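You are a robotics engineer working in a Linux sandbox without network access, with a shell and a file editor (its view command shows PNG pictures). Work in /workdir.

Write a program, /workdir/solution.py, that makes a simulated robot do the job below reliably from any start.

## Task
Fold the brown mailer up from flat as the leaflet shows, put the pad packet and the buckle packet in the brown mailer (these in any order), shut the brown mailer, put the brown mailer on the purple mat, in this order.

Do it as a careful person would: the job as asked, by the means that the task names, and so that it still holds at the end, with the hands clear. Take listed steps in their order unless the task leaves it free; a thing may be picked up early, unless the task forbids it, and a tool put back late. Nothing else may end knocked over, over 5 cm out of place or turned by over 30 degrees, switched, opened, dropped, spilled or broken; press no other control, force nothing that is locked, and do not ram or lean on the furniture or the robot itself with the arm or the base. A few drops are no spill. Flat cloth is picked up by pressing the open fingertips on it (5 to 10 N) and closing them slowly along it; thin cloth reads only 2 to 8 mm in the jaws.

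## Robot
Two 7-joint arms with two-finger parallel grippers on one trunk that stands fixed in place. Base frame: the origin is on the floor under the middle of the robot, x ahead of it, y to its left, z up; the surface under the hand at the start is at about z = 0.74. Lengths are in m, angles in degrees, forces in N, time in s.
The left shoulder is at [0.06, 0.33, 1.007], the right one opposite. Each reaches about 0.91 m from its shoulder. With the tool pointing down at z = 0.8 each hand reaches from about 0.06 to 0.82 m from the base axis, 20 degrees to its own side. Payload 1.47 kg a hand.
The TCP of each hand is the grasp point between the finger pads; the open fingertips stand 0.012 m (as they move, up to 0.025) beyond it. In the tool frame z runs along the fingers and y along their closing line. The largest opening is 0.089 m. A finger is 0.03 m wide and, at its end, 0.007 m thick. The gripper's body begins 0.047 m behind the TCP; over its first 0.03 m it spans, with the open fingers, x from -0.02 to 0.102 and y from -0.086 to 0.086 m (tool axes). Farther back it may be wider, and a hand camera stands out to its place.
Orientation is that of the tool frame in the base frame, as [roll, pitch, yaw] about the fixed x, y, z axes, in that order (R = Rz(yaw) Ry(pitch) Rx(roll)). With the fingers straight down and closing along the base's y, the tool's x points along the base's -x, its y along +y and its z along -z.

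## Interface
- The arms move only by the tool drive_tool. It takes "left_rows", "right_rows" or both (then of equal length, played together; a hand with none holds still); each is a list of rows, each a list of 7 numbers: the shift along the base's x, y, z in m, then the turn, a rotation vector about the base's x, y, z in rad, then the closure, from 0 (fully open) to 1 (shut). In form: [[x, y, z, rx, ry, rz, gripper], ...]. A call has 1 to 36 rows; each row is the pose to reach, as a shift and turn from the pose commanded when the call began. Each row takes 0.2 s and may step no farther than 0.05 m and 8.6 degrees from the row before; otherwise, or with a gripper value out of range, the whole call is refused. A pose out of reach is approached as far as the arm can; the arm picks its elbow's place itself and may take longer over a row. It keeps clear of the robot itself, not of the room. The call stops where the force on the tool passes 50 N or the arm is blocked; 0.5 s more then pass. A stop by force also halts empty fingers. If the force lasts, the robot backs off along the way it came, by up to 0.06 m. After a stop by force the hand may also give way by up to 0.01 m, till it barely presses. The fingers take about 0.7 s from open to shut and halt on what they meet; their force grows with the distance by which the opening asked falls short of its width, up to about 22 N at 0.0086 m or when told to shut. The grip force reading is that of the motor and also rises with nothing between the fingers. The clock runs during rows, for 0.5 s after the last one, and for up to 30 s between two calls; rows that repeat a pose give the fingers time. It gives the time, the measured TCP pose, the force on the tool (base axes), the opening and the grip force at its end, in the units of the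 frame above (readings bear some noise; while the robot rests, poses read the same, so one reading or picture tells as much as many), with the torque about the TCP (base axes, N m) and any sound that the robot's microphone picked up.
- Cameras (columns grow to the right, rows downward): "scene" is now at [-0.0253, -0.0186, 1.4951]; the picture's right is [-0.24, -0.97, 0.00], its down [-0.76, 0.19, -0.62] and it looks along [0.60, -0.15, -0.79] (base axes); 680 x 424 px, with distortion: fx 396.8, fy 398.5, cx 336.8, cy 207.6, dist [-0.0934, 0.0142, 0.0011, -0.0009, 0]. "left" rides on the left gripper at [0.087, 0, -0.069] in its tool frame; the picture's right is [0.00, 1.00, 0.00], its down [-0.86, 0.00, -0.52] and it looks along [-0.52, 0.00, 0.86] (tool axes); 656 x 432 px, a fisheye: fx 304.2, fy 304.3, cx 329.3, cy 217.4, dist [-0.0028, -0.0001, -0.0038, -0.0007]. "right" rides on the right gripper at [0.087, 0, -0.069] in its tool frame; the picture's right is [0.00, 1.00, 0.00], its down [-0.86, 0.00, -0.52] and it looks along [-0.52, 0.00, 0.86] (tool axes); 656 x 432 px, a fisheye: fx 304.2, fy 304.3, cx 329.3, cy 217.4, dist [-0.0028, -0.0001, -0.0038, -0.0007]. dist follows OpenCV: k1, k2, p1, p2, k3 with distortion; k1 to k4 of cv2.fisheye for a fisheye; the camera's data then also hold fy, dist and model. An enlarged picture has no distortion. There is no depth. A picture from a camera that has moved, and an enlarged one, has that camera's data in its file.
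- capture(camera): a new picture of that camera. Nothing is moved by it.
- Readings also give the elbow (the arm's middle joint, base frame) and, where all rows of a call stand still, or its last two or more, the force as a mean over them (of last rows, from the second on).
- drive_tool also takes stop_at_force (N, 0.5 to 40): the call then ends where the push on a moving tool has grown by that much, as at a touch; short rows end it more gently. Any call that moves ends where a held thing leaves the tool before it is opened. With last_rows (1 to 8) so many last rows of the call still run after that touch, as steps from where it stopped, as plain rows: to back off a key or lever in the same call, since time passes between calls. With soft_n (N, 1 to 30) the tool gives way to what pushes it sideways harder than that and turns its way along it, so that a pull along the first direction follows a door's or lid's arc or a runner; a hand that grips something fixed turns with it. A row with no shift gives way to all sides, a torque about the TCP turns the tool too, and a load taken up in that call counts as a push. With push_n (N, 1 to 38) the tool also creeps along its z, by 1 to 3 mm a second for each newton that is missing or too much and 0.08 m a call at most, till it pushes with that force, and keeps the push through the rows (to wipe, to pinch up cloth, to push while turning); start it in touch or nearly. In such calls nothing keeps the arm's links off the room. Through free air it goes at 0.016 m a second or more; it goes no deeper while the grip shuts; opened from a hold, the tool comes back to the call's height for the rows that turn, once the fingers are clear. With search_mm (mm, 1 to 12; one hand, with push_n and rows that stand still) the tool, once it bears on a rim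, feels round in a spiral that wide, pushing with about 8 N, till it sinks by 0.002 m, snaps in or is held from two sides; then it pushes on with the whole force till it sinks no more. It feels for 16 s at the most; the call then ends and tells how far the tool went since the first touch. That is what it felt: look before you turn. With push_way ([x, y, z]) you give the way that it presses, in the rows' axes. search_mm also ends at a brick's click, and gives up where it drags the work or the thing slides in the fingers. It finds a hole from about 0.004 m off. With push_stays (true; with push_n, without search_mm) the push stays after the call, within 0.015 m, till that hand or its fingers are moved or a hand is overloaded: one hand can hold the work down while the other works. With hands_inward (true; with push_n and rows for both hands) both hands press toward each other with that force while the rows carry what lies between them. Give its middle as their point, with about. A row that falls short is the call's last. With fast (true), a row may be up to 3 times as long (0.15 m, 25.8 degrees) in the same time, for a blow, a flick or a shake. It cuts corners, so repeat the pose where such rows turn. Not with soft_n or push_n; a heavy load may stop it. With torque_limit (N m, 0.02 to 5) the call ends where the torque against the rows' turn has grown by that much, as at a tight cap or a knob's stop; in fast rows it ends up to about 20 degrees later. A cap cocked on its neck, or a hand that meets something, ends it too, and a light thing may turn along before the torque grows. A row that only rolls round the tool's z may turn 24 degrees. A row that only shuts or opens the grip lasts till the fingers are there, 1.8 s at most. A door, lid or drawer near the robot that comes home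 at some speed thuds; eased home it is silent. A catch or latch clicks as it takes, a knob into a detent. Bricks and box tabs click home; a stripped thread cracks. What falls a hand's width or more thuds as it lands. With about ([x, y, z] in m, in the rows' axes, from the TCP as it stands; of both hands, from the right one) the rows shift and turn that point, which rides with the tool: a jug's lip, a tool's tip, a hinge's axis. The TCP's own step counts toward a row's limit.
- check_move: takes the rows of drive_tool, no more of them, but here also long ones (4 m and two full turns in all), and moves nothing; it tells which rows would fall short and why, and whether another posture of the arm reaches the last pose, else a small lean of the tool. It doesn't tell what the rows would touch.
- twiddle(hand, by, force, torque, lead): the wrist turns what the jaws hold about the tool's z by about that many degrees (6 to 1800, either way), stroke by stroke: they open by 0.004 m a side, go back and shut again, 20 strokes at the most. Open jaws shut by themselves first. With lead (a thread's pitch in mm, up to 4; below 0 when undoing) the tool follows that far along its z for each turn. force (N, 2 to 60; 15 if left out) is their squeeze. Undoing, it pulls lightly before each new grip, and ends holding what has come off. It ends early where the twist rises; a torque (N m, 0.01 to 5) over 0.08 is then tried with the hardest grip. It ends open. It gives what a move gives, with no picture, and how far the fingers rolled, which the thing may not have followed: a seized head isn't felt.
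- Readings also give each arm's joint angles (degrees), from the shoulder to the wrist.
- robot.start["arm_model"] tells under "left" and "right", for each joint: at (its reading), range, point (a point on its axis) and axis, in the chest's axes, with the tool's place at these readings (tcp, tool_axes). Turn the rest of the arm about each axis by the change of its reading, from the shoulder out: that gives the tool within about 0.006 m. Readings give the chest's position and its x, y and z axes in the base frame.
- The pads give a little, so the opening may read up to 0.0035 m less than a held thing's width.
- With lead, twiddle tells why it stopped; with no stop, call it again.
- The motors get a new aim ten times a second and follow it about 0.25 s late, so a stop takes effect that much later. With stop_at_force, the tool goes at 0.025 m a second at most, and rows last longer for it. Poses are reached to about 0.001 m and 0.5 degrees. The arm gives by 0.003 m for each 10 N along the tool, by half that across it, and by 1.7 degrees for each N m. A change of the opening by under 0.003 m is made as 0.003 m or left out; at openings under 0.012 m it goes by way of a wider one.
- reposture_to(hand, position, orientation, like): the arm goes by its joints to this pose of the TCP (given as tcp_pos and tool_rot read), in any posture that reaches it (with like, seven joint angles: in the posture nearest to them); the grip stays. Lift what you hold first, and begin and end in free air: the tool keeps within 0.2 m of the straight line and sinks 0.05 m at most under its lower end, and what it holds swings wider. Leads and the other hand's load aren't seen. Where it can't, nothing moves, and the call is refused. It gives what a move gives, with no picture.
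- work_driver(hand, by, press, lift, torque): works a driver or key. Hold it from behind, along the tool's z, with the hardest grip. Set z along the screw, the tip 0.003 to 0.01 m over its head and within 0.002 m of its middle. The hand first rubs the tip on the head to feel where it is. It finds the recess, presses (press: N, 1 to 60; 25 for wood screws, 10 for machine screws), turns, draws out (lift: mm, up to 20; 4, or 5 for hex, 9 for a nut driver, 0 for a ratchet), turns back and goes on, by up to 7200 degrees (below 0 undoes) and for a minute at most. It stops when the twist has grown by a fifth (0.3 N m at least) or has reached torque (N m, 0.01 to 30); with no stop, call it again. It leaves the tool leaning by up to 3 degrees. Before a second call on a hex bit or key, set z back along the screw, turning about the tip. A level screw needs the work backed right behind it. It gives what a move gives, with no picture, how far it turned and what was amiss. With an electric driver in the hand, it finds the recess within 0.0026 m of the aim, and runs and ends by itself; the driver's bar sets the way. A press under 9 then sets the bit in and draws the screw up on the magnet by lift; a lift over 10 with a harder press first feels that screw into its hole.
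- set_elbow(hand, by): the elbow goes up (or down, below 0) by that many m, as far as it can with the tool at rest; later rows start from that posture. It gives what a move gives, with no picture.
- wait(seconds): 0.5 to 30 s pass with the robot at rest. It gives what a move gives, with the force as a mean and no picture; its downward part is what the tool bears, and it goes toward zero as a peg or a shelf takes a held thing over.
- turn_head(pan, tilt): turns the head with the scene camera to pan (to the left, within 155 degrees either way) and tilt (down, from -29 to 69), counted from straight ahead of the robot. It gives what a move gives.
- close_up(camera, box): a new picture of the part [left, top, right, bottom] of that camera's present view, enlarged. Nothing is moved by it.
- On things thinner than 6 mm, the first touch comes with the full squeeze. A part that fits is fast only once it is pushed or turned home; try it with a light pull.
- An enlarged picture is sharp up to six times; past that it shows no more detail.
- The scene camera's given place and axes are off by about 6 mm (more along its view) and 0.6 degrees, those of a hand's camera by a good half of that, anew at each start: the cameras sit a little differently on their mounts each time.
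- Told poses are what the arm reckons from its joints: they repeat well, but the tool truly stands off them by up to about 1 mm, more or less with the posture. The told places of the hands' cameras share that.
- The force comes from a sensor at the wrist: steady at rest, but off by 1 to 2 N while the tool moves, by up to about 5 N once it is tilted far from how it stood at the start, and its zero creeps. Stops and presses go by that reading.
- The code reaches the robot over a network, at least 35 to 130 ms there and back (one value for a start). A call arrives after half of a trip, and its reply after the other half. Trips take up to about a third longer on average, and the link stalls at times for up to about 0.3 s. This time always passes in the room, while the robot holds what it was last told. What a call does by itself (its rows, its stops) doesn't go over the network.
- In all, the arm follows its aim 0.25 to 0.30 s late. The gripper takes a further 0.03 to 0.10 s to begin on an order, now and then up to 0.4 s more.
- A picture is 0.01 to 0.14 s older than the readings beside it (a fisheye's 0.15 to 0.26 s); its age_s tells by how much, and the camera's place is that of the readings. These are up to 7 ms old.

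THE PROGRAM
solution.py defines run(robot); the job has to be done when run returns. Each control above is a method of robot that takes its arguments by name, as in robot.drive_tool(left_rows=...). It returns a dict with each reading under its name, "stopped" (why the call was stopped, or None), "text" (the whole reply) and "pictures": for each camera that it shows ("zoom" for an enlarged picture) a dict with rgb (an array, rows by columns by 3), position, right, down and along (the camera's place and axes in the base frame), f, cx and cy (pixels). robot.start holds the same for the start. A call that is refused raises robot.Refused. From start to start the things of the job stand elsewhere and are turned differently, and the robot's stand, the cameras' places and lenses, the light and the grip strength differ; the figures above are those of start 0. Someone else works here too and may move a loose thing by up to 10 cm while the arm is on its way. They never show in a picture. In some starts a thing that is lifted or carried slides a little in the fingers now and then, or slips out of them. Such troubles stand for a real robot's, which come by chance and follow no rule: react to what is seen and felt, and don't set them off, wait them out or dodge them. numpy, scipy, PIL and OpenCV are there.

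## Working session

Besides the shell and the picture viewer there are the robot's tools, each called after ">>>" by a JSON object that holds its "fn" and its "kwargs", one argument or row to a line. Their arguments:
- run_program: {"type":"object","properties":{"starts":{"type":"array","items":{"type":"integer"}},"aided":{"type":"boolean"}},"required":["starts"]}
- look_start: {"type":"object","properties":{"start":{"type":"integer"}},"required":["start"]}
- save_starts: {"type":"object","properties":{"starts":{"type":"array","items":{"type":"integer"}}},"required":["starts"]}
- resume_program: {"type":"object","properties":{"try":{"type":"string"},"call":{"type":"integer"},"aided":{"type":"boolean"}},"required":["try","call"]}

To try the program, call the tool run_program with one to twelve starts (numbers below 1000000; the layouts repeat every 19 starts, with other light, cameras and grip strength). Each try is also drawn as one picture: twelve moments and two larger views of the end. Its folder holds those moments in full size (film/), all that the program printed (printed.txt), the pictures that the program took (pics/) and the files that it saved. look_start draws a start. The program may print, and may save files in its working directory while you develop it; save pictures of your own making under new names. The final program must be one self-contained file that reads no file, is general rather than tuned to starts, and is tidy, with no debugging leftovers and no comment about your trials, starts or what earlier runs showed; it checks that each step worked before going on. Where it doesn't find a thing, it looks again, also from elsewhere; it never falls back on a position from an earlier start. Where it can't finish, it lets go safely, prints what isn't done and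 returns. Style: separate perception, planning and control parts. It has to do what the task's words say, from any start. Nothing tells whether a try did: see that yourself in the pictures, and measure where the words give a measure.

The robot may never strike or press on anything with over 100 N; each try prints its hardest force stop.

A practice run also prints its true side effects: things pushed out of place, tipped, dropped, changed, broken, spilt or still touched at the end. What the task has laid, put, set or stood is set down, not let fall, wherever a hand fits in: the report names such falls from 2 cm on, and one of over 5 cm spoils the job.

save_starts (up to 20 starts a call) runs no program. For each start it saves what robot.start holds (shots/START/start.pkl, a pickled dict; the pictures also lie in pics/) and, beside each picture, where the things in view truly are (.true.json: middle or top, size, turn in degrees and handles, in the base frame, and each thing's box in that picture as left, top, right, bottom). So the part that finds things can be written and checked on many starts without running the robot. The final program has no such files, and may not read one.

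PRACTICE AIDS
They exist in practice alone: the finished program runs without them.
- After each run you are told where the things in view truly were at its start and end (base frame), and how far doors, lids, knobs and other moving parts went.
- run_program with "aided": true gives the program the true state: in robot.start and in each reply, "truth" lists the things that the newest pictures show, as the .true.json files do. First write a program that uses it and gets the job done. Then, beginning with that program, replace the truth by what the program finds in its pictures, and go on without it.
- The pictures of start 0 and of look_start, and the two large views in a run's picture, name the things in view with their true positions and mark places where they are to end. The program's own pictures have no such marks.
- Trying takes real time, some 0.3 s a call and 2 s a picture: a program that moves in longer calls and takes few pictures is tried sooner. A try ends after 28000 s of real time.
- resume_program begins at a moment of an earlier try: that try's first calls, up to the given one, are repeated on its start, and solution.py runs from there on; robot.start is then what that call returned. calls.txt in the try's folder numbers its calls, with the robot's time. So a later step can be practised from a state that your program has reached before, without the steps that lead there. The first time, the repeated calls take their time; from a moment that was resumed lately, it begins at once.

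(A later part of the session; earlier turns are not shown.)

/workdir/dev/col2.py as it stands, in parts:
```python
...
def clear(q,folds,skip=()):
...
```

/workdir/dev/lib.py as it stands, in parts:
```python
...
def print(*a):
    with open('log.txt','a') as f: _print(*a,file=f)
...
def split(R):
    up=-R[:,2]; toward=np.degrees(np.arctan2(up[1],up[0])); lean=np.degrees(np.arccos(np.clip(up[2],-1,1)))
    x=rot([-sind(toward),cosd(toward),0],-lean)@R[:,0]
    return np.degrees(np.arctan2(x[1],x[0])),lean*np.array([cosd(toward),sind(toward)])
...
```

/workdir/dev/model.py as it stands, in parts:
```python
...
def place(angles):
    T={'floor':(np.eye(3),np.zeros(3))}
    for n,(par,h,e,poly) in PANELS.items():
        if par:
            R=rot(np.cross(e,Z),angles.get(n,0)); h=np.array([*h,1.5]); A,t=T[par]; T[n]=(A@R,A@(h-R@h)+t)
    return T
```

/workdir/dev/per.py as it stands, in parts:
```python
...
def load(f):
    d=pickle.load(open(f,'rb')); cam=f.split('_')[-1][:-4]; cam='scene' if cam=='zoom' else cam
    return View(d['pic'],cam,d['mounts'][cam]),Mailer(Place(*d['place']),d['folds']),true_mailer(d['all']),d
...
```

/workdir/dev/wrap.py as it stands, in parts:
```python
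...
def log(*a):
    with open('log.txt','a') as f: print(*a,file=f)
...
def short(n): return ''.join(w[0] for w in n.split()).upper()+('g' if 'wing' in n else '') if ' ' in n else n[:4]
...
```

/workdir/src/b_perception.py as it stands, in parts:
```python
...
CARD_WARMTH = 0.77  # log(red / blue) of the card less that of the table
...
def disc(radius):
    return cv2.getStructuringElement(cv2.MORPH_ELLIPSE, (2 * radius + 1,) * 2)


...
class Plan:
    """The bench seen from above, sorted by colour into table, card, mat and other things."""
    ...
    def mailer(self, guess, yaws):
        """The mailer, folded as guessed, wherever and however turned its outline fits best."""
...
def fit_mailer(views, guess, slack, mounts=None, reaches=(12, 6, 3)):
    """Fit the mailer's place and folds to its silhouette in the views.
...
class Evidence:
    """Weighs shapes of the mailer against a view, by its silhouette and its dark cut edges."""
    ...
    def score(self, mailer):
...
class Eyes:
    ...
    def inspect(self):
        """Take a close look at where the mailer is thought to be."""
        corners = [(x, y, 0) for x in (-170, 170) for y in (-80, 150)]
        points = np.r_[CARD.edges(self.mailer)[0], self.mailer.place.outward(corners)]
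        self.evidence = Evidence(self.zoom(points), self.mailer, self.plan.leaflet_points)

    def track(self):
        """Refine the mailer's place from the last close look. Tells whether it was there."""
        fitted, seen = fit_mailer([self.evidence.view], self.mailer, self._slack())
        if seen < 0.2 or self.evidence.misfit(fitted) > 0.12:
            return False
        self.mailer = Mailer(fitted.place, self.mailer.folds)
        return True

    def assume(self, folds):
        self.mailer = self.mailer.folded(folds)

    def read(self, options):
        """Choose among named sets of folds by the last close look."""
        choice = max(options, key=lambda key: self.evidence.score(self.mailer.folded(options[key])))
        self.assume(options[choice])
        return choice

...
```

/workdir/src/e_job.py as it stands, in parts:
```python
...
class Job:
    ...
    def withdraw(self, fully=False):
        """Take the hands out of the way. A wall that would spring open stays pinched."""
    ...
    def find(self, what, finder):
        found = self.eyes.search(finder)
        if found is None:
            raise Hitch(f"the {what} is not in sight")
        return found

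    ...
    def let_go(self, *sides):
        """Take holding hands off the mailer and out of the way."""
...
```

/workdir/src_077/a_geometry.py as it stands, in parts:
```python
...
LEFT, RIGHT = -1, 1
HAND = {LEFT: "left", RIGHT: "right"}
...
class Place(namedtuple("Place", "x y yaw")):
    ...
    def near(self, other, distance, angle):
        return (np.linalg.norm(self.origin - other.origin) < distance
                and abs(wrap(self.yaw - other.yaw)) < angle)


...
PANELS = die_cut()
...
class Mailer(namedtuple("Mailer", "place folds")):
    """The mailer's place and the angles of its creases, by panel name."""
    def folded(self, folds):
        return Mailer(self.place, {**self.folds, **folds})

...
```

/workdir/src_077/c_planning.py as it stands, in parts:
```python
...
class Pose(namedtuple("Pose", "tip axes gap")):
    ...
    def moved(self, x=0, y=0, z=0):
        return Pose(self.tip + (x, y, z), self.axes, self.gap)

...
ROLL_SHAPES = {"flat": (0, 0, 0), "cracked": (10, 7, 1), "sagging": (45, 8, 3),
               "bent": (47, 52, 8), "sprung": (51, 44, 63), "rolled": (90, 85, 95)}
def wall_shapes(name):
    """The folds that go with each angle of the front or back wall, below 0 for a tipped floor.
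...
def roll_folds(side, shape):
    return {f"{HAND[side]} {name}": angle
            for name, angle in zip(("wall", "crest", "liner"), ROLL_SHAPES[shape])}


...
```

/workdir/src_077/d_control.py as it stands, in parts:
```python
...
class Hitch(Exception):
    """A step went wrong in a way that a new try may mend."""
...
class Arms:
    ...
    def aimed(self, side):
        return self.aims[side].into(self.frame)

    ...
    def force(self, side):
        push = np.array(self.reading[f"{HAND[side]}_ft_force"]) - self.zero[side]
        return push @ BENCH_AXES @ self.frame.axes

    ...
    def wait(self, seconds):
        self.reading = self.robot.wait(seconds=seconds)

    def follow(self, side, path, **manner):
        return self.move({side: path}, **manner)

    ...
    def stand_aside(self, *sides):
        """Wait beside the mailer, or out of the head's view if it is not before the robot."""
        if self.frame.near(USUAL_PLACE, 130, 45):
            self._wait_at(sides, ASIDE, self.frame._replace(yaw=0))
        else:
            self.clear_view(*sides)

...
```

```bash
cd /workdir && grep read runs/078_start143/log.txt | cut -c1-110; grep -n "def wall_shapes" -A14 src/c_planning.py; grep -n "ROLL_SHAPES" -B1 -A12 src/c_planning.py | head -50; cat src/a_geometry.py | sed -n 75,158p
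```

```text
  #84 read 90 {'fron': 91, 'LFE': -35, 'RFE': -35}
  #84 read 90 {'fron': 91, 'LFE': -35, 'RFE': -35}
  #85 read 0 {'back': 0, 'LBE': 0, 'RBE': 0}
  #85 read 0 {'back': 0, 'LBE': 0, 'RBE': 0}
  #109 read 50 {'back': 39, 'LBE': 0, 'RBE': 0}
  #109 read 38 {'back': 39, 'LBE': 0, 'RBE': 0}
  #126 read 84 {'back': 84, 'LBE': -34, 'RBE': -34}
  #126 read 84 {'back': 84, 'LBE': -34, 'RBE': -34}
  #126 read 80 {'fron': 79}
  #153 read 84 {'back': 84}
  #153 read 82 {'fron': 82}
  #153 read 92 {'RBE': 91}
  #153 read 92 {'RFE': 93}
  #154 read flat {'RW': 0, 'RC': 0, 'RL': 0}
  #189 read 84 {'back': 84}
  #189 read 84 {'fron': 84}
  #189 read 92 {'LBE': 91}
  #189 read 92 {'LFE': 93}
  #190 read flat {'LW': 0, 'LC': 0, 'LL': 0}
  #215 read rolled {'LW': 90, 'LC': 74, 'LL': 104}
  #221 read 92 {'back': 91}
  #221 read 92 {'fron': 91}
  #222 read rolled {'LW': 90, 'LC': 75, 'LL': 104}
  #235 read rolled {'LW': 90, 'LC': 81, 'LL': 98}
  #247 read rolled {'LW': 90, 'LC': 94, 'LL': 85}
  #257 read rolled {'RW': 90, 'RC': 82, 'RL': 98}
  #268 read rolled {'RW': 90, 'RC': 95, 'RL': 85}
  #339 read 72 {'tuck': 72}
  #347 read 88 {'RWg': 88}
  #365 read 84 {'LWg': 88}
285:def wall_shapes(name):
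286-    """The folds that go with each angle of the front or back wall, below 0 for a tipped floor.
287-
288-    Overbending a wall has turned its ears outward.
289-    """
290-    ears = [f"{word} {name} ear" for word in HAND.values()]
291-    tipped = range(-38, -5, 4) if name == "back" else ()
292-    return {a: {name: abs(a), "floor": max(-a, 0), **dict.fromkeys(ears, -25 * (a > 60))}
293-            for a in (*tipped, *range(0, 51, 2), *range(70, 111, 2))}
294-
295-
296-def roll_folds(side, shape):
297-    return {f"{HAND[side]} {name}": angle
298-            for name, angle in zip(("wall", "crest", "liner"), ROLL_SHAPES[shape])}
299-
280-                        crack=44, push=4, give=4) for side in HAND}
281:ROLL_SHAPES = {"flat": (0, 0, 0), "cracked": (10, 7, 1), "sagging": (45, 8, 3),
282-               "bent": (47, 52, 8), "sprung": (51, 44, 63), "rolled": (90, 85, 95)}
283-
284-
285-def wall_shapes(name):
286-    """The folds that go with each angle of the front or back wall, below 0 for a tipped floor.
287-
288-    Overbending a wall has turned its ears outward.
289-    """
290-    ears = [f"{word} {name} ear" for word in HAND.values()]
291-    tipped = range(-38, -5, 4) if name == "back" else ()
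292-    return {a: {name: abs(a), "floor": max(-a, 0), **dict.fromkeys(ears, -25 * (a > 60))}
293-            for a in (*tipped, *range(0, 51, 2), *range(70, 111, 2))}
--
297-    return {f"{HAND[side]} {name}": angle
298:            for name, angle in zip(("wall", "crest", "liner"), ROLL_SHAPES[shape])}
299-
300-
301-def wall(way, x):
302-    """The front (-1) or back (+1) wall, at one point of its crease."""
303-    return Flap(np.array([x, 51.5 * way, HALF_CARD]), way * Y, Z)
304-
305-
306-def front_crease():
307-    """Paths that overbend the front wall, so that it springs back upright, and that leave it."""
308-    peel = FRONT_PEEL
309-    bend = [peel.hover(), peel.hover(20), peel.at(-5, 2)]
310-    bend += [peel.under(a, 6 + a / 30, 6 * cosd(a)) for a in range(8, 90, 8)]
    @property
    def origin(self):
        return np.array([self.x, self.y, 0])

    @property
    def axes(self):
        return turn(Z, self.yaw)

    def outward(self, points):
        """Own coordinates to bench coordinates."""
        return np.asarray(points) @ self.axes.T + self.origin

    def inward(self, points):
        """Bench coordinates to own coordinates."""
        return (np.asarray(points) - self.origin) @ self.axes

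    def near(self, other, distance, angle):
        return (np.linalg.norm(self.origin - other.origin) < distance
                and abs(wrap(self.yaw - other.yaw)) < angle)


BENCH, USUAL_PLACE = Place(0, 0, 0), Place(0, 460, 0)

HALF_CARD = 1.5
Panel = namedtuple("Panel", "parent hinge outward outline")


def die_cut():
    """The panels of the flat blank. Each hangs on its parent by a crease through `hinge`.

    The floor hinges on the table: a lid that is only partly up outweighs it and tips it.
    """
    def both_halves(half):
        return half + [(-x, y) for x, y in reversed(half)]

    panels = {
        "floor": Panel(None, (0, 51.5), -Y, both_halves([(88.2, -51.5), (88.2, 51.5)])),
        "front": Panel("floor", (0, -51.5), -Y, both_halves(
            [(4, -98.5), (9, -102), (11, -108.5), (85, -108.5), (85, -51.5)])),
        "back": Panel("floor", (0, 51.5), Y, both_halves([(85, 51.5), (85, 108.3)])),
        "lid": Panel("back", (0, 108.3), Y, both_halves([(77, 108.3), (77, 208.1)])),
        "tuck": Panel("lid", (0, 208.1), Y, both_halves(
            [(72.5, 208.1), (72.5, 240), (70, 250), (62.5, 257.5), (52.5, 260)])),
    }
    right_half = {
        "front ear": ("front", [(84.9, -55), (132, -55), (132, -92), (108, -106.3),
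                                (84.9, -106.5)]),
        "back ear": ("back", [(84.9, 55), (132, 55), (132, 92), (108, 106.3), (84.9, 106.5)]),
        "wall": ("floor", [(88.2, -53), (145.3, -53), (145.3, 53), (88.2, 53)]),
        "crest": ("{} wall", [(145.3, -49.5), (152, -49.5), (152, 49.5), (145.3, 49.5)]),
        "liner": ("{} crest", [(152, -49.3), (207.5, -46), (207.5, 46), (152, 49.3)]),
        "wing": ("lid", [(77, 111.5), (87, 113), (96, 118), (106, 127), (116, 140), (125, 154),
                         (125, 186), (77, 203)]),
    }
    for side, word in HAND.items():
        for name, (parent, outline) in right_half.items():
            outline = [(side * x, y) for x, y in outline]
            panels[f"{word} {name}"] = Panel(parent.format(word), outline[0], side * X, outline)
    return panels


PANELS = die_cut()
BLANK_CENTRE, BLANK_RADIUS = np.array([0, 42.5, 0]), 226
MAT_SIZE, MAT_HEIGHT = (220, 170), 2
PACKET_SIZE = {"pad": (75, 48, 17), "buckle": (60, 40, 16)}


class Mailer(namedtuple("Mailer", "place folds")):
    """The mailer's place and the angles of its creases, by panel name."""

    def folded(self, folds):
        return Mailer(self.place, {**self.folds, **folds})

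    def transforms(self):
        """For each panel, the rotation and shift that take the flat blank to the bench."""
        frames = {}
        for name, panel in PANELS.items():
            fold = turn((panel.outward[1], -panel.outward[0], 0), self.folds.get(name, 0))
            hinge = np.array([*panel.hinge, HALF_CARD])
            axes, shift = frames.get(panel.parent) or (self.place.axes, self.place.origin)
            frames[name] = axes @ fold, axes @ (hinge - fold @ hinge) + shift
        return tuple(np.array(part) for part in zip(*frames.values()))
```

```bash
cd /workdir && cat src/d_control.py
```

```text
# ================================================================================================
# Control
# ================================================================================================

class Hitch(Exception):
    """A step went wrong in a way that a new try may mend."""


class GiveUp(Exception):
    """The job cannot be finished."""


def fingertip_length(gap):
    """From the TCP to the fingertips, which reach farther as the jaws shut."""
    return np.sqrt(55.0 ** 2 - (gap / 2 - 9) ** 2) - 29.9


def tcp_of(pose):
    """A bench pose as the robot takes it: the TCP's position and axes in the base frame."""
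    return to_base(pose.tip - fingertip_length(pose.gap) * pose.axes[:, 2]), BENCH_AXES @ pose.axes


class Arms:
    """Moves both hands through poses given in `frame`."""

    def __init__(self, robot):
        self.robot, self.reading, self.frame = robot, robot.start, BENCH
        self.aims = {side: self._measured(side, self.gap(side)) for side in HAND}
        self.zero = {side: np.zeros(3) for side in HAND}

    def _measured(self, side, gap):
        angles = self.reading[f"{HAND[side]}_tool_rot"]
        axes = BENCH_AXES.T @ Rotation.from_euler("xyz", angles, degrees=True).as_matrix()
        tcp = to_bench(self.reading[f"{HAND[side]}_tcp_pos"])
        return Pose(tcp + fingertip_length(gap) * axes[:, 2], axes, gap)

    def gap(self, side):
        return 1000 * self.reading[f"{HAND[side]}_finger_gap"]

    def on_wall(self, side):
        """Whether the jaws hold three layers of card."""
        return 7.5 < self.gap(side) < 12

    def aimed(self, side):
        return self.aims[side].into(self.frame)

    def relaxed(self, side):
        """The pose at which the hand would stand as it does but press on nothing."""
        return self._measured(side, self.aims[side].gap).into(self.frame)

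    def force(self, side):
        push = np.array(self.reading[f"{HAND[side]}_ft_force"]) - self.zero[side]
        return push @ BENCH_AXES @ self.frame.axes

    def tare(self, side):
        self.zero[side] = np.array(self.reading[f"{HAND[side]}_ft_force"])

    def heard(self, sound):
        return re.search(f"heard.*{sound}", self.reading["text"]) is not None

    def wait(self, seconds):
        self.reading = self.robot.wait(seconds=seconds)

    def follow(self, side, path, **manner):
        return self.move({side: path}, **manner)

    def probe(self, paths):
        """Move where the fingers should meet nothing, and stop if they do."""
        if self.move(paths, step=5, stop_at_force=8):
            raise Hitch("a finger came down on something")

    def move(self, paths, step=35, swing=8, holding=False, **options):
        """Play paths, by side, together. Tells whether a touch (stop_at_force) ended them."""
        rows = self._rows(paths, step, swing)
        while rows:
            count = 1
            while count < min(len(rows), 36) and all(
                    self.aims[side].angle_to(pose) < 170 for side, pose in rows[count].items()):
                count += 1
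            self.reading = self.robot.drive_tool(**options, **{
                f"{HAND[side]}_rows": [self._row(side, row[side]) for row in rows[:count]]
                for side in rows[0]})
            why = self.reading["stopped"]
            if not why and "out of reach" not in self.reading["text"]:
                self.aims.update(rows[count - 1])
                rows = rows[count:]
                continue
            at_row = re.search(r"row (\d+)", why or "")
            done = min(int(at_row.group(1)), count) if at_row else count
            resting = {side: self.aims[side] for side in HAND if side not in rows[0]}
            self._resume_from(rows[:done], resting)
            if not why:
                missed = [self.aims[side].tip - rows[done - 1][side].tip for side in paths]
                if np.linalg.norm(missed, axis=1).max() > 12:
                    raise Hitch("a pose is out of reach")
                rows = rows[done:]
            elif "left the tool" in why:
                if holding:
                    raise Hitch("the load slipped from the fingers")
                rows = [{**resting, **row} for row in rows[done - 1:]]
            elif "stop_at_force" in options:
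                return True
            else:
                raise Hitch(why)
        return False

    def _rows(self, paths, step, swing):
        """The paths as bench poses, with as many in between as the steps' limits call for."""
        rows, last = [], {side: self.aims[side] for side in paths}
        for index in range(max(map(len, paths.values()))):
            goal = {side: path[min(index, len(path) - 1)].out_of(self.frame)
                    for side, path in paths.items()}
            count = int(np.ceil(max(
                max(np.linalg.norm(pose.tip - last[side].tip) / step, 1,
                    pose.angle_to(last[side]) / swing, abs(pose.gap - last[side].gap) / 25)
                for side, pose in goal.items()) - 1e-6))
            rows += [{side: last[side].toward(goal[side], (k + 1) / count) for side in paths}
                     for k in range(count)]
            last = goal
        return rows

    def _row(self, side, pose):
        (start, start_axes), (end, end_axes) = tcp_of(self.aims[side]), tcp_of(pose)
        closure = np.clip(1 - pose.gap / FULL_GAP, 0, 1)
        return np.r_[end - start, turn_between(start_axes, end_axes), closure].tolist()

    def _resume_from(self, rows, resting):
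        """After a call that fell short, take over the poses that the robot now holds."""
        if "now the measured one" in self.reading["text"]:
            self.aims.update({side: self._measured(side, resting[side].gap) for side in resting})
        for side, pose in rows[-1].items():
            measured = self._measured(side, pose.gap)
            if "row's line" in self.reading["text"]:
                line = [self.aims[side]] + [row[side] for row in rows]
                measured = min((a.toward(b, s) for a, b in zip(line, line[1:])
                                for s in np.linspace(0, 1, 21)),
                               key=lambda p: np.linalg.norm(p.tip - measured.tip))
            self.aims[side] = measured

    def repose(self, side, pose, posture=None, frame=None):
        """Go through free air by the joints, into a known posture. The jaws stay as they are."""
        goal = pose.out_of(frame or self.frame).but(gap=self.aims[side].gap)
        for higher in (0, 8, 20):
            pose = goal.moved(z=higher)
            position, axes = tcp_of(pose)
            with suppress(self.robot.Refused):
                self.reading = self.robot.reposture_to(
                    hand=HAND[side], position=position.tolist(),
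                    orientation=Rotation.from_matrix(axes).as_euler("xyz", degrees=True).tolist(),
                    like=[float(angle) for angle in posture or elbow_out(side, pose)])
                break
        else:
            raise Hitch("the arm finds no way to its next pose")
        self.aims[side] = self._measured(side, pose.gap) if self.reading["stopped"] else pose
        if self.reading["stopped"]:
            raise Hitch(self.reading["stopped"])

    def stand_aside(self, *sides):
        """Wait beside the mailer, or out of the head's view if it is not before the robot."""
        if self.frame.near(USUAL_PLACE, 130, 45):
            self._wait_at(sides, ASIDE, self.frame._replace(yaw=0))
        else:
            self.clear_view(*sides)

    def clear_view(self, *sides):
        self._wait_at(sides, OUT_OF_VIEW, BENCH)

    def _wait_at(self, sides, pose, frame):
        """A change of posture swings the hand about, so the hand first rises along a line."""
        for side in sides:
            here, there = self.aims[side], pose.on(side).out_of(frame)
            if np.linalg.norm(there.tip - here.tip) > 10:
                if here.tip[2] < 230:
                    with suppress(Hitch):
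                        self.follow(side, [here.but(*there.tip).into(self.frame)], step=45)
                self.repose(side, there, WIDE_POSTURE, BENCH)

    def retreat(self, side):
        """Open a hand where it is, draw it back and stand it aside."""
        if self.aimed(side).tip[2] < 150:
            eased = self.relaxed(side).but(gap=np.clip(self.gap(side) + 12, 25, FULL_GAP))
            with suppress(Hitch):
                self.follow(side, [eased] * 3 + [eased.backed(90)])
        self.stand_aside(side)

    def press(self, side, pose, force):
        """Come down on a point from above and bear on it, without pushing it sideways."""
        touching = pose.moved(z=finger_reach(pose.axes, -Z, pose.gap))
        self.tare(side)
        self.follow(side, [touching.moved(z=z) for z in (25, 6, 1, -3)])
        for _ in range(3):
            felt = self.force(side)
            deeper = np.clip((force - felt[2]) / 2.2, -3, 5)
            if abs(deeper) < 1 and np.linalg.norm(felt[:2]) < 2:
                break
            yielding = felt[:2] / 2 * (1 + deeper / max(felt[2] / 2.2, 2))
            self.follow(side, [self.aimed(side).moved(*yielding, -deeper)] * 2)

    def lift(self, side, height):
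        eased = self.aimed(side).but(*self.relaxed(side).tip)
        self.follow(side, [eased, eased.moved(z=4), eased.but(z=max(height, eased.tip[2] + 4))])

    def crack(self, side, peel):
        """Break the crease of a flap that lies flat, which leaves its edge off the table."""
        self.follow(side, [peel.hover(50), peel.hover(8)])
        self.tare(side)
        inset = peel.bites[0][1] - 1.6
        self.follow(side, peel.meet(inset), step=3)
        level = self.relaxed(side).tip[2]
        for count, (angle, push) in enumerate(peel.bites + peel.bites[-1:] * 3):
            riding = self.relaxed(side).tip[2] > level + 1.2
            if count >= len(peel.bites) and not riding:
                break
            inset += np.clip((push - self.force(side) @ peel.flap.flat) / 1.6, -2, 4) * (not riding)
            self.follow(side, peel.bite(inset, angle))
        inset += min(0, peel.push / 1.6 - self.force(side) @ peel.flap.flat / 1.8)
        for quarter in range(4):
            self.follow(side, peel.lift(inset, quarter))
            push = self.force(side) @ peel.flap.along(peel.crack * (quarter + 1) / 4)
            if push < 1:
                self.lift(side, 100)
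                raise Hitch("the pad lost the flap's edge")
            inset += peel.give / 4 + np.clip((peel.push - push) / 2, -1.5, 2.5)
        self.follow(side, peel.lower(inset), step=10)

    def raise_flap(self, side, peel, angle):
        """Get a pad well under the edge of a cracked flap and carry the flap up."""
        inset = 3
        self.follow(side, peel.engage(inset))
        while self.force(side) @ peel.flap.flat < 1.5 and inset < 9:
            inset += 2
            self.follow(side, peel.engage(inset)[-2:])
        inset += np.clip((peel.push - self.force(side) @ peel.flap.flat) / 2, -1.5, 1.5)
        self.follow(side, peel.raise_to(angle, inset))

    def crease(self, side, bend, leave, seconds):
        """Overbend a panel and hold it there, so that the card takes a set."""
        self.follow(side, bend)
        self.wait(seconds)
        self.follow(side, leave)
```

```bash
cd /workdir && ./ed <<'EOF'
sub('P','''        self.card, self.blue = warmth > CARD_WARMTH - 0.15, warmth < 0.15
        self.bare = self.blue & ~ndimage.binary_dilation(self.colours["pad"], disc(8))
        self.blue = ndimage.binary_opening(self.blue & (green < 0.2), disc(2))
''','''        contrast = np.clip(np.percentile(warmth[inside > 0], 75), 0.6, CARD_WARMTH)
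        self.card = warmth > 0.8 * contrast
        self.bare = (warmth < 0.1) & ~ndimage.binary_dilation(self.colours["pad"], disc(8))
        self.blue = ndimage.binary_opening((warmth < 0.15) & (green < 0.2), disc(2))
''')
sub('P','(warmth < CARD_WARMTH - 0.25)','(warmth < 0.68 * contrast)')
sub('P','self.plan = self.evidence = None','self.plan = self.evidence = self.vouched = None')
sub('P','''        if seen < 0.2 or self.evidence.misfit(fitted) > 0.12:
            return False
        self.mailer = Mailer(fitted.place, self.mailer.folds)
        return True
''','''        vouched = self.vouched and fitted.place.near(self.vouched, 5, 2.5)
        least_seen, most_misfit = (0.12, 0.28) if vouched else (0.2, 0.12)
        if seen < least_seen or self.evidence.misfit(fitted) > most_misfit:
            return False
        self.mailer = Mailer(fitted.place, self.mailer.folds)
        return True

    def explain_miss(self, expected):
        """Once a mailer that was missed has been found, take over a large fold that has changed.

        If it is unchanged and at the expected place, the view was poor, and a poor one will do.
        """
        self.inspect()
        misfit = self.evidence.misfit
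        best = min((self.mailer.folded({name: angle}) for name in ("front", "back", "lid", "tuck")
                    for angle in range(0, 91, 10)), key=misfit)
        if misfit(best) < misfit(self.mailer) - 0.04:
            self.mailer = best
        elif self.mailer.place.near(expected, 6, 3):
            self.vouched = self.mailer.place
''')
sub('J','''        self.eyes.inspect()
        if not self.eyes.track():
            self.withdraw()
            self.arms.frame = self.find("mailer", self.eyes.find_mailer)
            raise Hitch("the mailer is not where it was")
        self.arms.frame = self.eyes.mailer.place
''','''        eyes, expected = self.eyes, self.eyes.mailer.place
        eyes.inspect()
        if not eyes.track():
            self.withdraw()
            self.arms.frame = self.find("mailer", eyes.find_mailer)
            eyes.explain_miss(expected)
            raise Hitch("the mailer is not as it was")
        self.arms.frame = eyes.mailer.place
''')
sub('J','''        arms.follow(LEFT, steer, step=10)
        arms.follow(LEFT, enter, step=2.5)
        folds = {"lid": 35, "tuck": 72}
        if arms.force(LEFT)[2] < 13:
            arms.follow(LEFT, press)
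            arms.wait(3)
            folds = {"lid": 90 if arms.force(LEFT)[2] < 11 else 81, "tuck": 88}
        arms.follow(LEFT, [arms.aimed(LEFT).moved(z=10)] + leave)
        arms.stand_aside(LEFT)
        self.let_go(*HAND)
        eyes.assume(folds)
''','''        eyes.assume({"lid": 35, "tuck": 72})
        arms.follow(LEFT, steer, step=10)
        arms.follow(LEFT, enter, step=2.5)
        if arms.force(LEFT)[2] < 13:
            eyes.assume({"lid": 81, "tuck": 88})
            arms.follow(LEFT, press)
            arms.wait(3)
            if arms.force(LEFT)[2] < 11:
                eyes.assume({"lid": 90})
        arms.follow(LEFT, [arms.aimed(LEFT).moved(z=10)] + leave)
        arms.stand_aside(LEFT)
        self.let_go(*HAND)
''')
EOF
grep -n "def lid_shutting" -B32 -A48 src/c_planning.py; cat dev/lidst.py; python3 dev/lidst.py "07[458]"
```

```text
520-SIDE_LOOK = Pose((160, 30, 35), aim(-90, 0, 35))
521-
522-
523-def tuck_crease(start):
524-    """Paths that pinch the tuck flap from the right, overbend it and leave it."""
525-    def holding(angle, gap=2):
526-        fold = turn(X, angle)
527-        return Pose((0, 51.5, 158.1) + fold @ (55, 0, 27),
528-                    fold @ aim(0, 0, np.interp(angle, (0, 110), (60, 84))), gap)
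529-
530-    come = [holding(0, 70).moved(90, 0, 50), holding(start, 70).backed(100)]
531-    come += [holding(start, gap) for gap in (70, 12, 2, 2, 2)]
532-    bend = [holding(a) for a in np.linspace(start + 8, 128, 16)]
533-    leave = [holding(a) for a in (115, 100, 85, 75)] + [holding(75, 24)] * 2
534-    return come, bend, leave + [leave[-1].moved(x=120)]
535-
536-
537-def wing_crease(side):
538-    """Paths to a wing of the upright lid, to overbend it and to leave it."""
539-    wing = Flap(np.array([77, 51.5, 112]), X, -Y)
540-
541-    def pushing(angle):
542-        toward = np.interp(angle, (0, 140), (15, -42))
543-        radius = np.interp(angle, (45, 105), (42, 38))
544-        return wing.pushed(aim(toward + 175, toward, 68), radius, angle)
545-
546-    behind = pushing(-15)
547-    come = [behind.but(185, 20, 130), behind.but(x=165), behind]
548-    leave = [pushing(a) for a in (140, 115, 90, 70)] + [pushing(70).moved(75, -15, 20)]
549-    return [on_side(side, p) for p in (come, [pushing(a) for a in range(0, 166, 15)], leave)]
550-
551-
552:def lid_shutting():
553-    """Paths on which one finger pulls the lid down while the other steers the tuck flap in."""
554-    def steering(lid, tuck, on_lid, on_tuck):
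555-        flap = Flap(LID.point(LID_LENGTH, lid, 0), Z, -Y)
556-        return pads_at(LID.point(on_lid, lid), flap.point(on_tuck, lid + tuck), 0)
557-
558-    def pressing(lid, on_lid, y, z):
559-        return pads_at(LID.point(on_lid, lid), (LID.hinge[0], y, z), 0)
560-
561-    steer = [steering(*row) for row in (
562-        (-6, 66, 96, 44), (0, 72, 94, 44), (7, 72, 92, 44), (14, 72, 88, 44), (20, 72, 84, 44),
563-        (28, 74, 76, 42), (35, 78, 68, 40), (40, 88, 62, 38), (44, 98, 58, 36), (48, 108, 56, 35),
564-        (51, 116, 55, 34), (51, 118, 55, 34), (51, 118, 55, 34))]
565-    enter = [steering(*row) for row in (
566-        (54, 119, 55, 33), (57, 119, 55, 32), (60, 117, 55, 31), (64, 112, 55, 28),
567-        (67, 106, 55, 25))] + [pressing(70, 56, -49, 73), pressing(75, 57, -54, 73)]
568-    press = [pressing(*row) for row in (
569-        (81, 58, -56, 70), (86, 59, -56, 67), (90, 60, -56, 64), (93, 60, -56, 63),
570-        (95, 60, -56, 62.5))]
571-    come = [steer[0].but(-170, 0, 200), steer[0].but(x=-130, z=210), steer[0].but(z=205)]
572-    leave = [press[-1].but(z=175), press[-1].but(x=-170, z=175)]
573-    return come, steer, enter, press, leave
574-
575-
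576-def clamp(squeeze, lean, lift=0):
577-    """Both hands against the shut mailer's ends. The left one leans back to reach farther."""
578-    poses = {}
579-    for side, axes, gap in ((LEFT, aim(-60, -150, lean), 0), (RIGHT, aim(180, 0, 20), 56)):
580-        end = Flap(np.array([88.2 * side, 0, HALF_CARD]), Z, -side * X)
581-        poses[side] = end.pushed(axes, 34, 0).moved(-side * squeeze, 0, lift).but(gap=gap)
582-    return poses
583-
584-
585-def carrying_lean(place):
586-    return np.interp(reach_to(LEFT, place.origin), (530, 930), (20, 55))
587-
588-
589-def spot_on_mat(mat):
590-    """The mat's middle, or a little short of it where the left arm would be at full stretch."""
591-    away = (mat.origin - SHOULDER[LEFT])[:2]
592-    short = np.clip(np.linalg.norm(away) - 940, 0, 18)
593-    return Place(*(mat.origin[:2] - short * unit(away * (0.6, 1))), mat.yaw)
594-
595-
import sys,re,glob
for d in sorted(glob.glob('/workdir/runs/%s_*'%sys.argv[1])):
    try: L=list(open(d+'/moves.txt'))
    except: continue
    s={}; out=[]; prev=None
    log=open(d+'/log.txt').read()
    for l in L:
        before=dict(s); s.update(re.findall(r'(\w+)=(-?\d+)',l))
        m=re.match(r'#(\d+) lower_lid<shut l (-[34]\d\.\d),(-2\d\.\d),([78]\d\.\d) g(\S+) F\S+,\S+,(\S+) ',l)
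        if m and int(s.get('lid',0))<80:
            n=int(m.group(1)); e=[x for x in re.findall(r'#(\d+) track \S+ err (\S+)',log) if int(x[0])<n][-1][1]
            out.append('Fz%s W%s/%s fr%s e%s'%(m.group(6),before.get('LWg'),before.get('RWg'),before.get('fron'),e))
    if out: print(d.split('runs/')[1].replace('_start',' '),' || '.join(out))
074 103 Fz3.2 W88/89 fr91 e0.4,-0.3,0.4
074 105 Fz3.8 W88/90 fr91 e-0.2,-1.1,-0.2
074 106 Fz3.8 W88/88 fr91 e0.2,0.1,0.0
074 107 Fz2.6 W88/88 fr91 e0.2,-0.8,-0.0
074 108 Fz3.6 W88/88 fr91 e-0.4,-1.4,0.1
074 109 Fz3.5 W88/88 fr91 e0.1,-1.3,-0.4
074 110 Fz3.1 W88/88 fr91 e0.4,-0.1,-0.2
074 111 Fz3.6 W88/88 fr91 e-0.1,-1.4,-0.2
074 113 Fz3.7 W88/88 fr91 e1.6,0.1,-0.0
074 88 Fz2.7 W89/88 fr91 e1.2,-0.9,-0.4
074 91 Fz3.2 W89/89 fr91 e0.3,-0.9,-0.1
074 93 Fz2.4 W88/88 fr91 e-0.0,-0.7,-0.1
075 112 Fz3.5 W90/90 fr91 e-0.9,-0.3,-0.1
075 114 Fz4.6 W89/92 fr91 e-0.7,-0.2,-0.1
075 115 Fz2.9 W88/88 fr91 e1.0,0.2,0.5
075 116 Fz3.7 W88/88 fr91 e0.2,-0.8,0.1
075 117 Fz3.6 W88/87 fr91 e0.3,-1.1,0.0
075 118 Fz3.6 W88/87 fr91 e-0.0,-0.3,0.0
075 119 Fz3.6 W90/90 fr91 e0.5,-0.6,-0.1
075 120 Fz3.0 W89/89 fr91 e-0.2,-0.6,0.0
075 122 Fz3.8 W88/87 fr91 e0.3,-1.1,-0.1
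075 123 Fz3.4 W87/89 fr91 e-0.6,-1.1,0.2
075 129 Fz3.1 W89/88 fr91 e-0.1,-0.4,-0.4
078 143 Fz3.5 W88/88 fr91 e0.1,-0.2,0.3
078 144 Fz15.0 W87/89 fr91 e-0.3,-1.0,0.2 || Fz2.6 W87/89 fr89 e-0.4,-0.9,0.2
078 145 Fz15.4 W89/87 fr91 e0.4,-0.9,0.0 || Fz4.0 W89/87 fr88 e0.7,-0.8,-0.2
078 146 Fz15.3 W88/88 fr91 e-0.2,-1.3,0.2 || Fz2.9 W88/88 fr88 e0.4,-1.4,0.2
078 147 Fz3.3 W88/89 fr91 e0.8,-1.2,-0.3
078 148 Fz2.3 W88/88 fr91 e0.2,-0.7,-0.2
078 149 Fz3.2 W88/87 fr91 e0.5,-1.1,0.3
078 150 Fz5.3 W89/91 fr91 e-0.5,0.2,0.1
078 151 Fz3.7 W88/88 fr91 e0.4,-1.3,-0.2
078 152 Fz2.8 W88/88 fr91 e0.2,-1.2,0.5
```

```bash
cd /workdir && for d in 078_start143 078_start144 078_start145 078_start146 078_start147 074_start106 074_start107 074_start108; do echo == $d; grep "lower_lid<shut l" runs/$d/moves.txt | head -3 | cut -c1-200; done; sed -n 512,520p src/c_planning.py
```

```text
== 078_start143
#374 lower_lid<shut l -39.6,43.3,204.9 g47.2 F0.3,0.0,0.5 J9,51,35,49,-5,114,-50 | 
#375 lower_lid<shut l -39.1,-13.0,92.0 g43.2 F1.4,-2.0,4.3 J2,10,36,129,-18,38,-37 | lid=48 tuck=116
#376 lower_lid<shut l -39.2,-27.5,75.6 g50.8 F0.6,1.5,3.5 J2,13,37,127,-14,41,-40 | fron=89 lid=70 tuck=103 box 0.8,462.7,1.6
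== 078_start144
#369 lower_lid<shut l -40.5,43.5,204.8 g46.8 F0.7,0.1,-0.3 J10,52,35,48,-5,115,-51 | 
#370 lower_lid<shut l -39.3,-14.4,91.7 g43.6 F1.2,-1.5,3.2 J2,10,37,129,-17,38,-38 | lid=49 tuck=114
#371 lower_lid<shut l -39.2,-22.9,83.3 g53.2 F-2.6,4.4,15.0 J1,12,38,127,-14,41,-41 | lid=60 tuck=103
== 078_start145
#361 lower_lid<shut l -40.3,44.1,204.3 g46.7 F-0.5,0.2,0.2 J8,49,35,54,-4,112,-51 | 
#362 lower_lid<shut l -39.6,-13.3,92.4 g44.8 F-1.1,-0.9,3.7 J2,8,37,131,-16,38,-38 | lid=48 tuck=115
#363 lower_lid<shut l -39.0,-23.1,83.6 g53.1 F-3.7,4.0,15.4 J2,10,38,129,-13,41,-41 | fron=88 lid=60 tuck=103
== 078_start146
#371 lower_lid<shut l -40.0,43.4,204.8 g46.8 F-0.8,-0.8,-0.2 J9,51,35,50,-5,114,-50 | 
#372 lower_lid<shut l -39.1,-14.3,91.4 g43.9 F0.9,-1.5,3.6 J2,10,37,129,-17,38,-38 | lid=50 tuck=114 buc 37.0,470.0,-87.0 z11 t0
#373 lower_lid<shut l -39.0,-22.4,83.8 g52.8 F-3.3,4.1,15.3 J1,12,37,127,-14,41,-40 | fron=88 lid=60 tuck=102
== 078_start147
#401 lower_lid<shut l -41.0,44.7,205.0 g46.8 F0.2,0.9,0.3 J10,52,34,47,-5,115,-51 | 
#402 lower_lid<shut l -39.2,-14.0,91.5 g43.5 F1.2,-2.1,4.1 J3,10,37,129,-17,38,-39 | lid=50 tuck=114 LC=93 RWg=89
#403 lower_lid<shut l -39.5,-28.3,75.3 g51.3 F0.4,2.2,3.3 J2,13,38,128,-14,41,-42 | fron=89 lid=72 tuck=103 pad -24.0,464.0,90.0 z11 t0
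== 074_start106
#383 lower_lid<shut l -41.1,44.3,220.3 g47.1 F-0.1,-0.2,0.0 J10,52,35,45,-5,117,-50 | 
#384 lower_lid<shut l -39.8,-14.0,91.7 g44.0 F1.2,-2.3,3.8 J2,10,37,129,-17,38,-37 | lid=49 tuck=114
#385 lower_lid<shut l -39.6,-28.2,75.5 g51.5 F-0.2,1.0,3.8 J2,13,37,128,-14,41,-40 | fron=89 lid=70 tuck=103
== 074_start107
#348 lower_lid<shut l -40.3,44.6,219.8 g46.8 F-0.2,0.2,-0.5 J17,59,32,30,-7,124,-53 | 
#349 lower_lid<shut l -39.1,-13.6,91.8 g44.0 F-0.7,-2.1,3.6 J3,10,35,128,-17,38,-42 | lid=50 tuck=115
#350 lower_lid<shut l -39.1,-28.3,75.5 g51.9 F-0.8,1.3,2.6 J3,13,36,127,-13,41,-45 | fron=89 lid=71 tuck=103
== 074_start108
#380 lower_lid<shut l -40.8,43.1,219.7 g46.8 F0.0,-0.7,0.6 J12,53,33,43,-5,118,-53 | 
#381 lower_lid<shut l -39.3,-14.2,91.5 g43.7 F0.3,-2.6,4.0 J3,9,36,130,-16,38,-41 | lid=50 tuck=113
#382 lower_lid<shut l -39.5,-27.9,76.0 g51.2 F-0.2,1.6,3.6 J2,12,36,128,-13,40,-44 | fron=89 lid=70 tuck=103


# --- Shutting and carrying ----------------------------------------------------------------------

LID = Flap(np.array([-40, 51.5, 58.3]), Z, -Y)
LID_LENGTH = 99.8
SHUTTING_Y = 452  # so near the robot the left hand can lean over the upright lid
CREST_HOLD = pad_at((86.5, 0, 60), aim(-90, 0, 35), 20, X)
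SIDE_LOOK = Pose((160, 30, 35), aim(-90, 0, 35))
```

```bash
cd /workdir && ./ed <<'EOF'
sub('C','''        (54, 119, 55, 33), (57, 119, 55, 32), (60, 117, 55, 31), (64, 112, 55, 28),
        (67, 106, 55, 25))]''','''        (54, 119, 55, 33), (57, 120, 55, 32), (60, 119, 55, 31), (64, 116, 55, 28),
        (67, 112, 55, 25))]''')
EOF
cat > dev/reads.py <<'EOF'
# replay the logged reads with the present Evidence; print the ones that differ from the log or from truth
exec(open('/workdir/dev/per.py').read()); exec(open('/workdir/src/c_planning.py').read())
import re,ast
from multiprocessing import Pool
LONG={short(n):n for n in PANELS}
def one(d):
    out=[];n=0;mis=[]
    lines=[l for l in open(d+'/log.txt')]
    by={}
    for l in lines:
        m=re.match(r'\s+#(\d+) (read|track|TRACK FAIL) (\S+) (.*)',l)
        if m: by.setdefault(int(m[1]),[]).append(m.groups()[1:])
    for k,ev in by.items():
        f=d+'/%03d_zoom.pkl'%k
        try: v,m,t,dd=load(f)
        except Exception: continue
        sc=[g for g in sorted(glob.glob(d+'/*_scene.pkl')) if int(g.split('/')[-1][:3])<k][-1]
        if sc not in P: P[sc]=Plan(load(sc)[0]).leaflet_points if not P else list(P.values())[0]
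        e=Evidence(v,m,P[sc])
        for kind,c,rest in ev:
            if kind!='read':
                if len(ev)>1 or kind!='track':
                    ft,seen=fit_mailer([v],m,{a:1 if abs(b)<5 else 15 if 'ear' in a else 4 for a,b in m.folds.items() if a!='floor'})
                    if seen>.2 and e.misfit(ft)<.12: m=Mailer(ft.place,m.folds)
                    if kind!='track': out.append('#%d FAIL %s now %.3f seen %.2f %s'%(k,c,e.misfit(ft),seen,rest))
                continue
            tr=ast.literal_eval(rest); names=[LONG[s] for s in tr]
            if c in ROLL_SHAPES: opt={s:roll_folds(RIGHT if 'right' in names[0] else LEFT,s) for s in ROLL_SHAPES}
            elif len(names)==3: opt=wall_shapes(names[0]); c=int(c)
            else:
                c=int(c); nm=names[0]
                lo,hi,st=(-40,120,4) if 'ear' in nm else (0,120,4) if 'wing' in nm else (0,100,4) if nm=='tuck' else (70 if 'square' in dd['step'] else 60 if 'back wall' in dd['step'] else 64,100,2)
                opt={a:{nm:a} for a in range(lo,hi+1,st)}
            new=max(opt,key=lambda o:e.score(m.folded(opt[o]))); m=m.folded(opt[new]); n+=1
            if new!=c and (isinstance(c,str) or abs(new-c)>4 or abs(new-list(tr.values())[0])>5): out.append('#%d was %s now %s truth %s'%(k,c,new,tr))
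    P.clear()
    return d[-12:]+' n=%d '%n+' | '.join(out)
P={}
with Pool(2) as p:
    for r in p.imap(one,sorted(glob.glob('/workdir/runs/%s_*'%sys.argv[1]))): print(r[:420],flush=True)
EOF
time OMP_NUM_THREADS=1 python3 dev/reads.py "07[458]"
```

```text
074_start103 n=30 
074_start105 n=30 
074_start106 n=30 
074_start107 n=30 
074_start108 n=30 
074_start109 n=30 
074_start110 n=30 
074_start111 n=30 
074_start113 n=30 
/074_start88 n=30 
/074_start91 n=30 
/074_start93 n=30 
075_start112 n=30 
075_start114 n=30 #387 was 100 now 84 truth {'LWg': 89}
075_start115 n=30 
075_start116 n=30 
075_start117 n=30 
075_start118 n=30 
075_start119 n=30 #173 was 96 now 88 truth {'RBE': 88}
075_start120 n=30 
075_start121 n=27 #354 FAIL 0.561 now 0.485 seen 0.01 err -1.7,-13.0,-0.2
075_start122 n=30 
075_start123 n=30 
075_start129 n=32 
078_start133 n=16 #150 FAIL 0.176 now 0.002 seen 0.57 err -1.2,-1.1,0.2 | #164 FAIL 0.158 now 0.003 seen 0.62 err -1.0,-0.9,0.2 | #178 FAIL 0.171 now 0.002 seen 0.57 err -0.4,-1.0,0.2 | #192 FAIL 0.164 now 0.002 seen 0.62 err -1.6,-1.0,0.2 | #206 FAIL 0.168 now 0.001 seen 0.55 err -0.4,-0.9,0.2 | #220 FAIL 0.161 now 0.002 seen 0.63 err -0.8,-0.8,-0.2 | #234 FAIL 0.167 now 0.002 seen 0.56 err -0.5,-0.7,-0.2
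078_start142 n=0 #85 FAIL 0.267 now 0.159 seen 0.56 err 0.7,-10.0,-4.9 | #107 FAIL 0.158 now 0.159 seen 0.61 err -0.4,0.7,0.1 | #114 FAIL 0.158 now 0.159 seen 0.61 err -0.4,0.7,0.1 | #120 FAIL 0.158 now 0.159 seen 0.61 err -0.5,0.8,0.1 | #126 FAIL 0.157 now 0.159 seen 0.61 err -0.3,0.7,0.1 | #132 FAIL 0.158 now 0.159 seen 0.61 err -0.4,0.7,0.1
078_start143 n=30 
078_start144 n=30 
078_start145 n=30 
078_start146 n=30 
078_start147 n=30 
078_start148 n=30 
078_start149 n=30 
078_start150 n=32 
078_start151 n=30 
078_start152 n=30 
real	2m59.273s
user	5m44.787s
sys	0m1.979s
```

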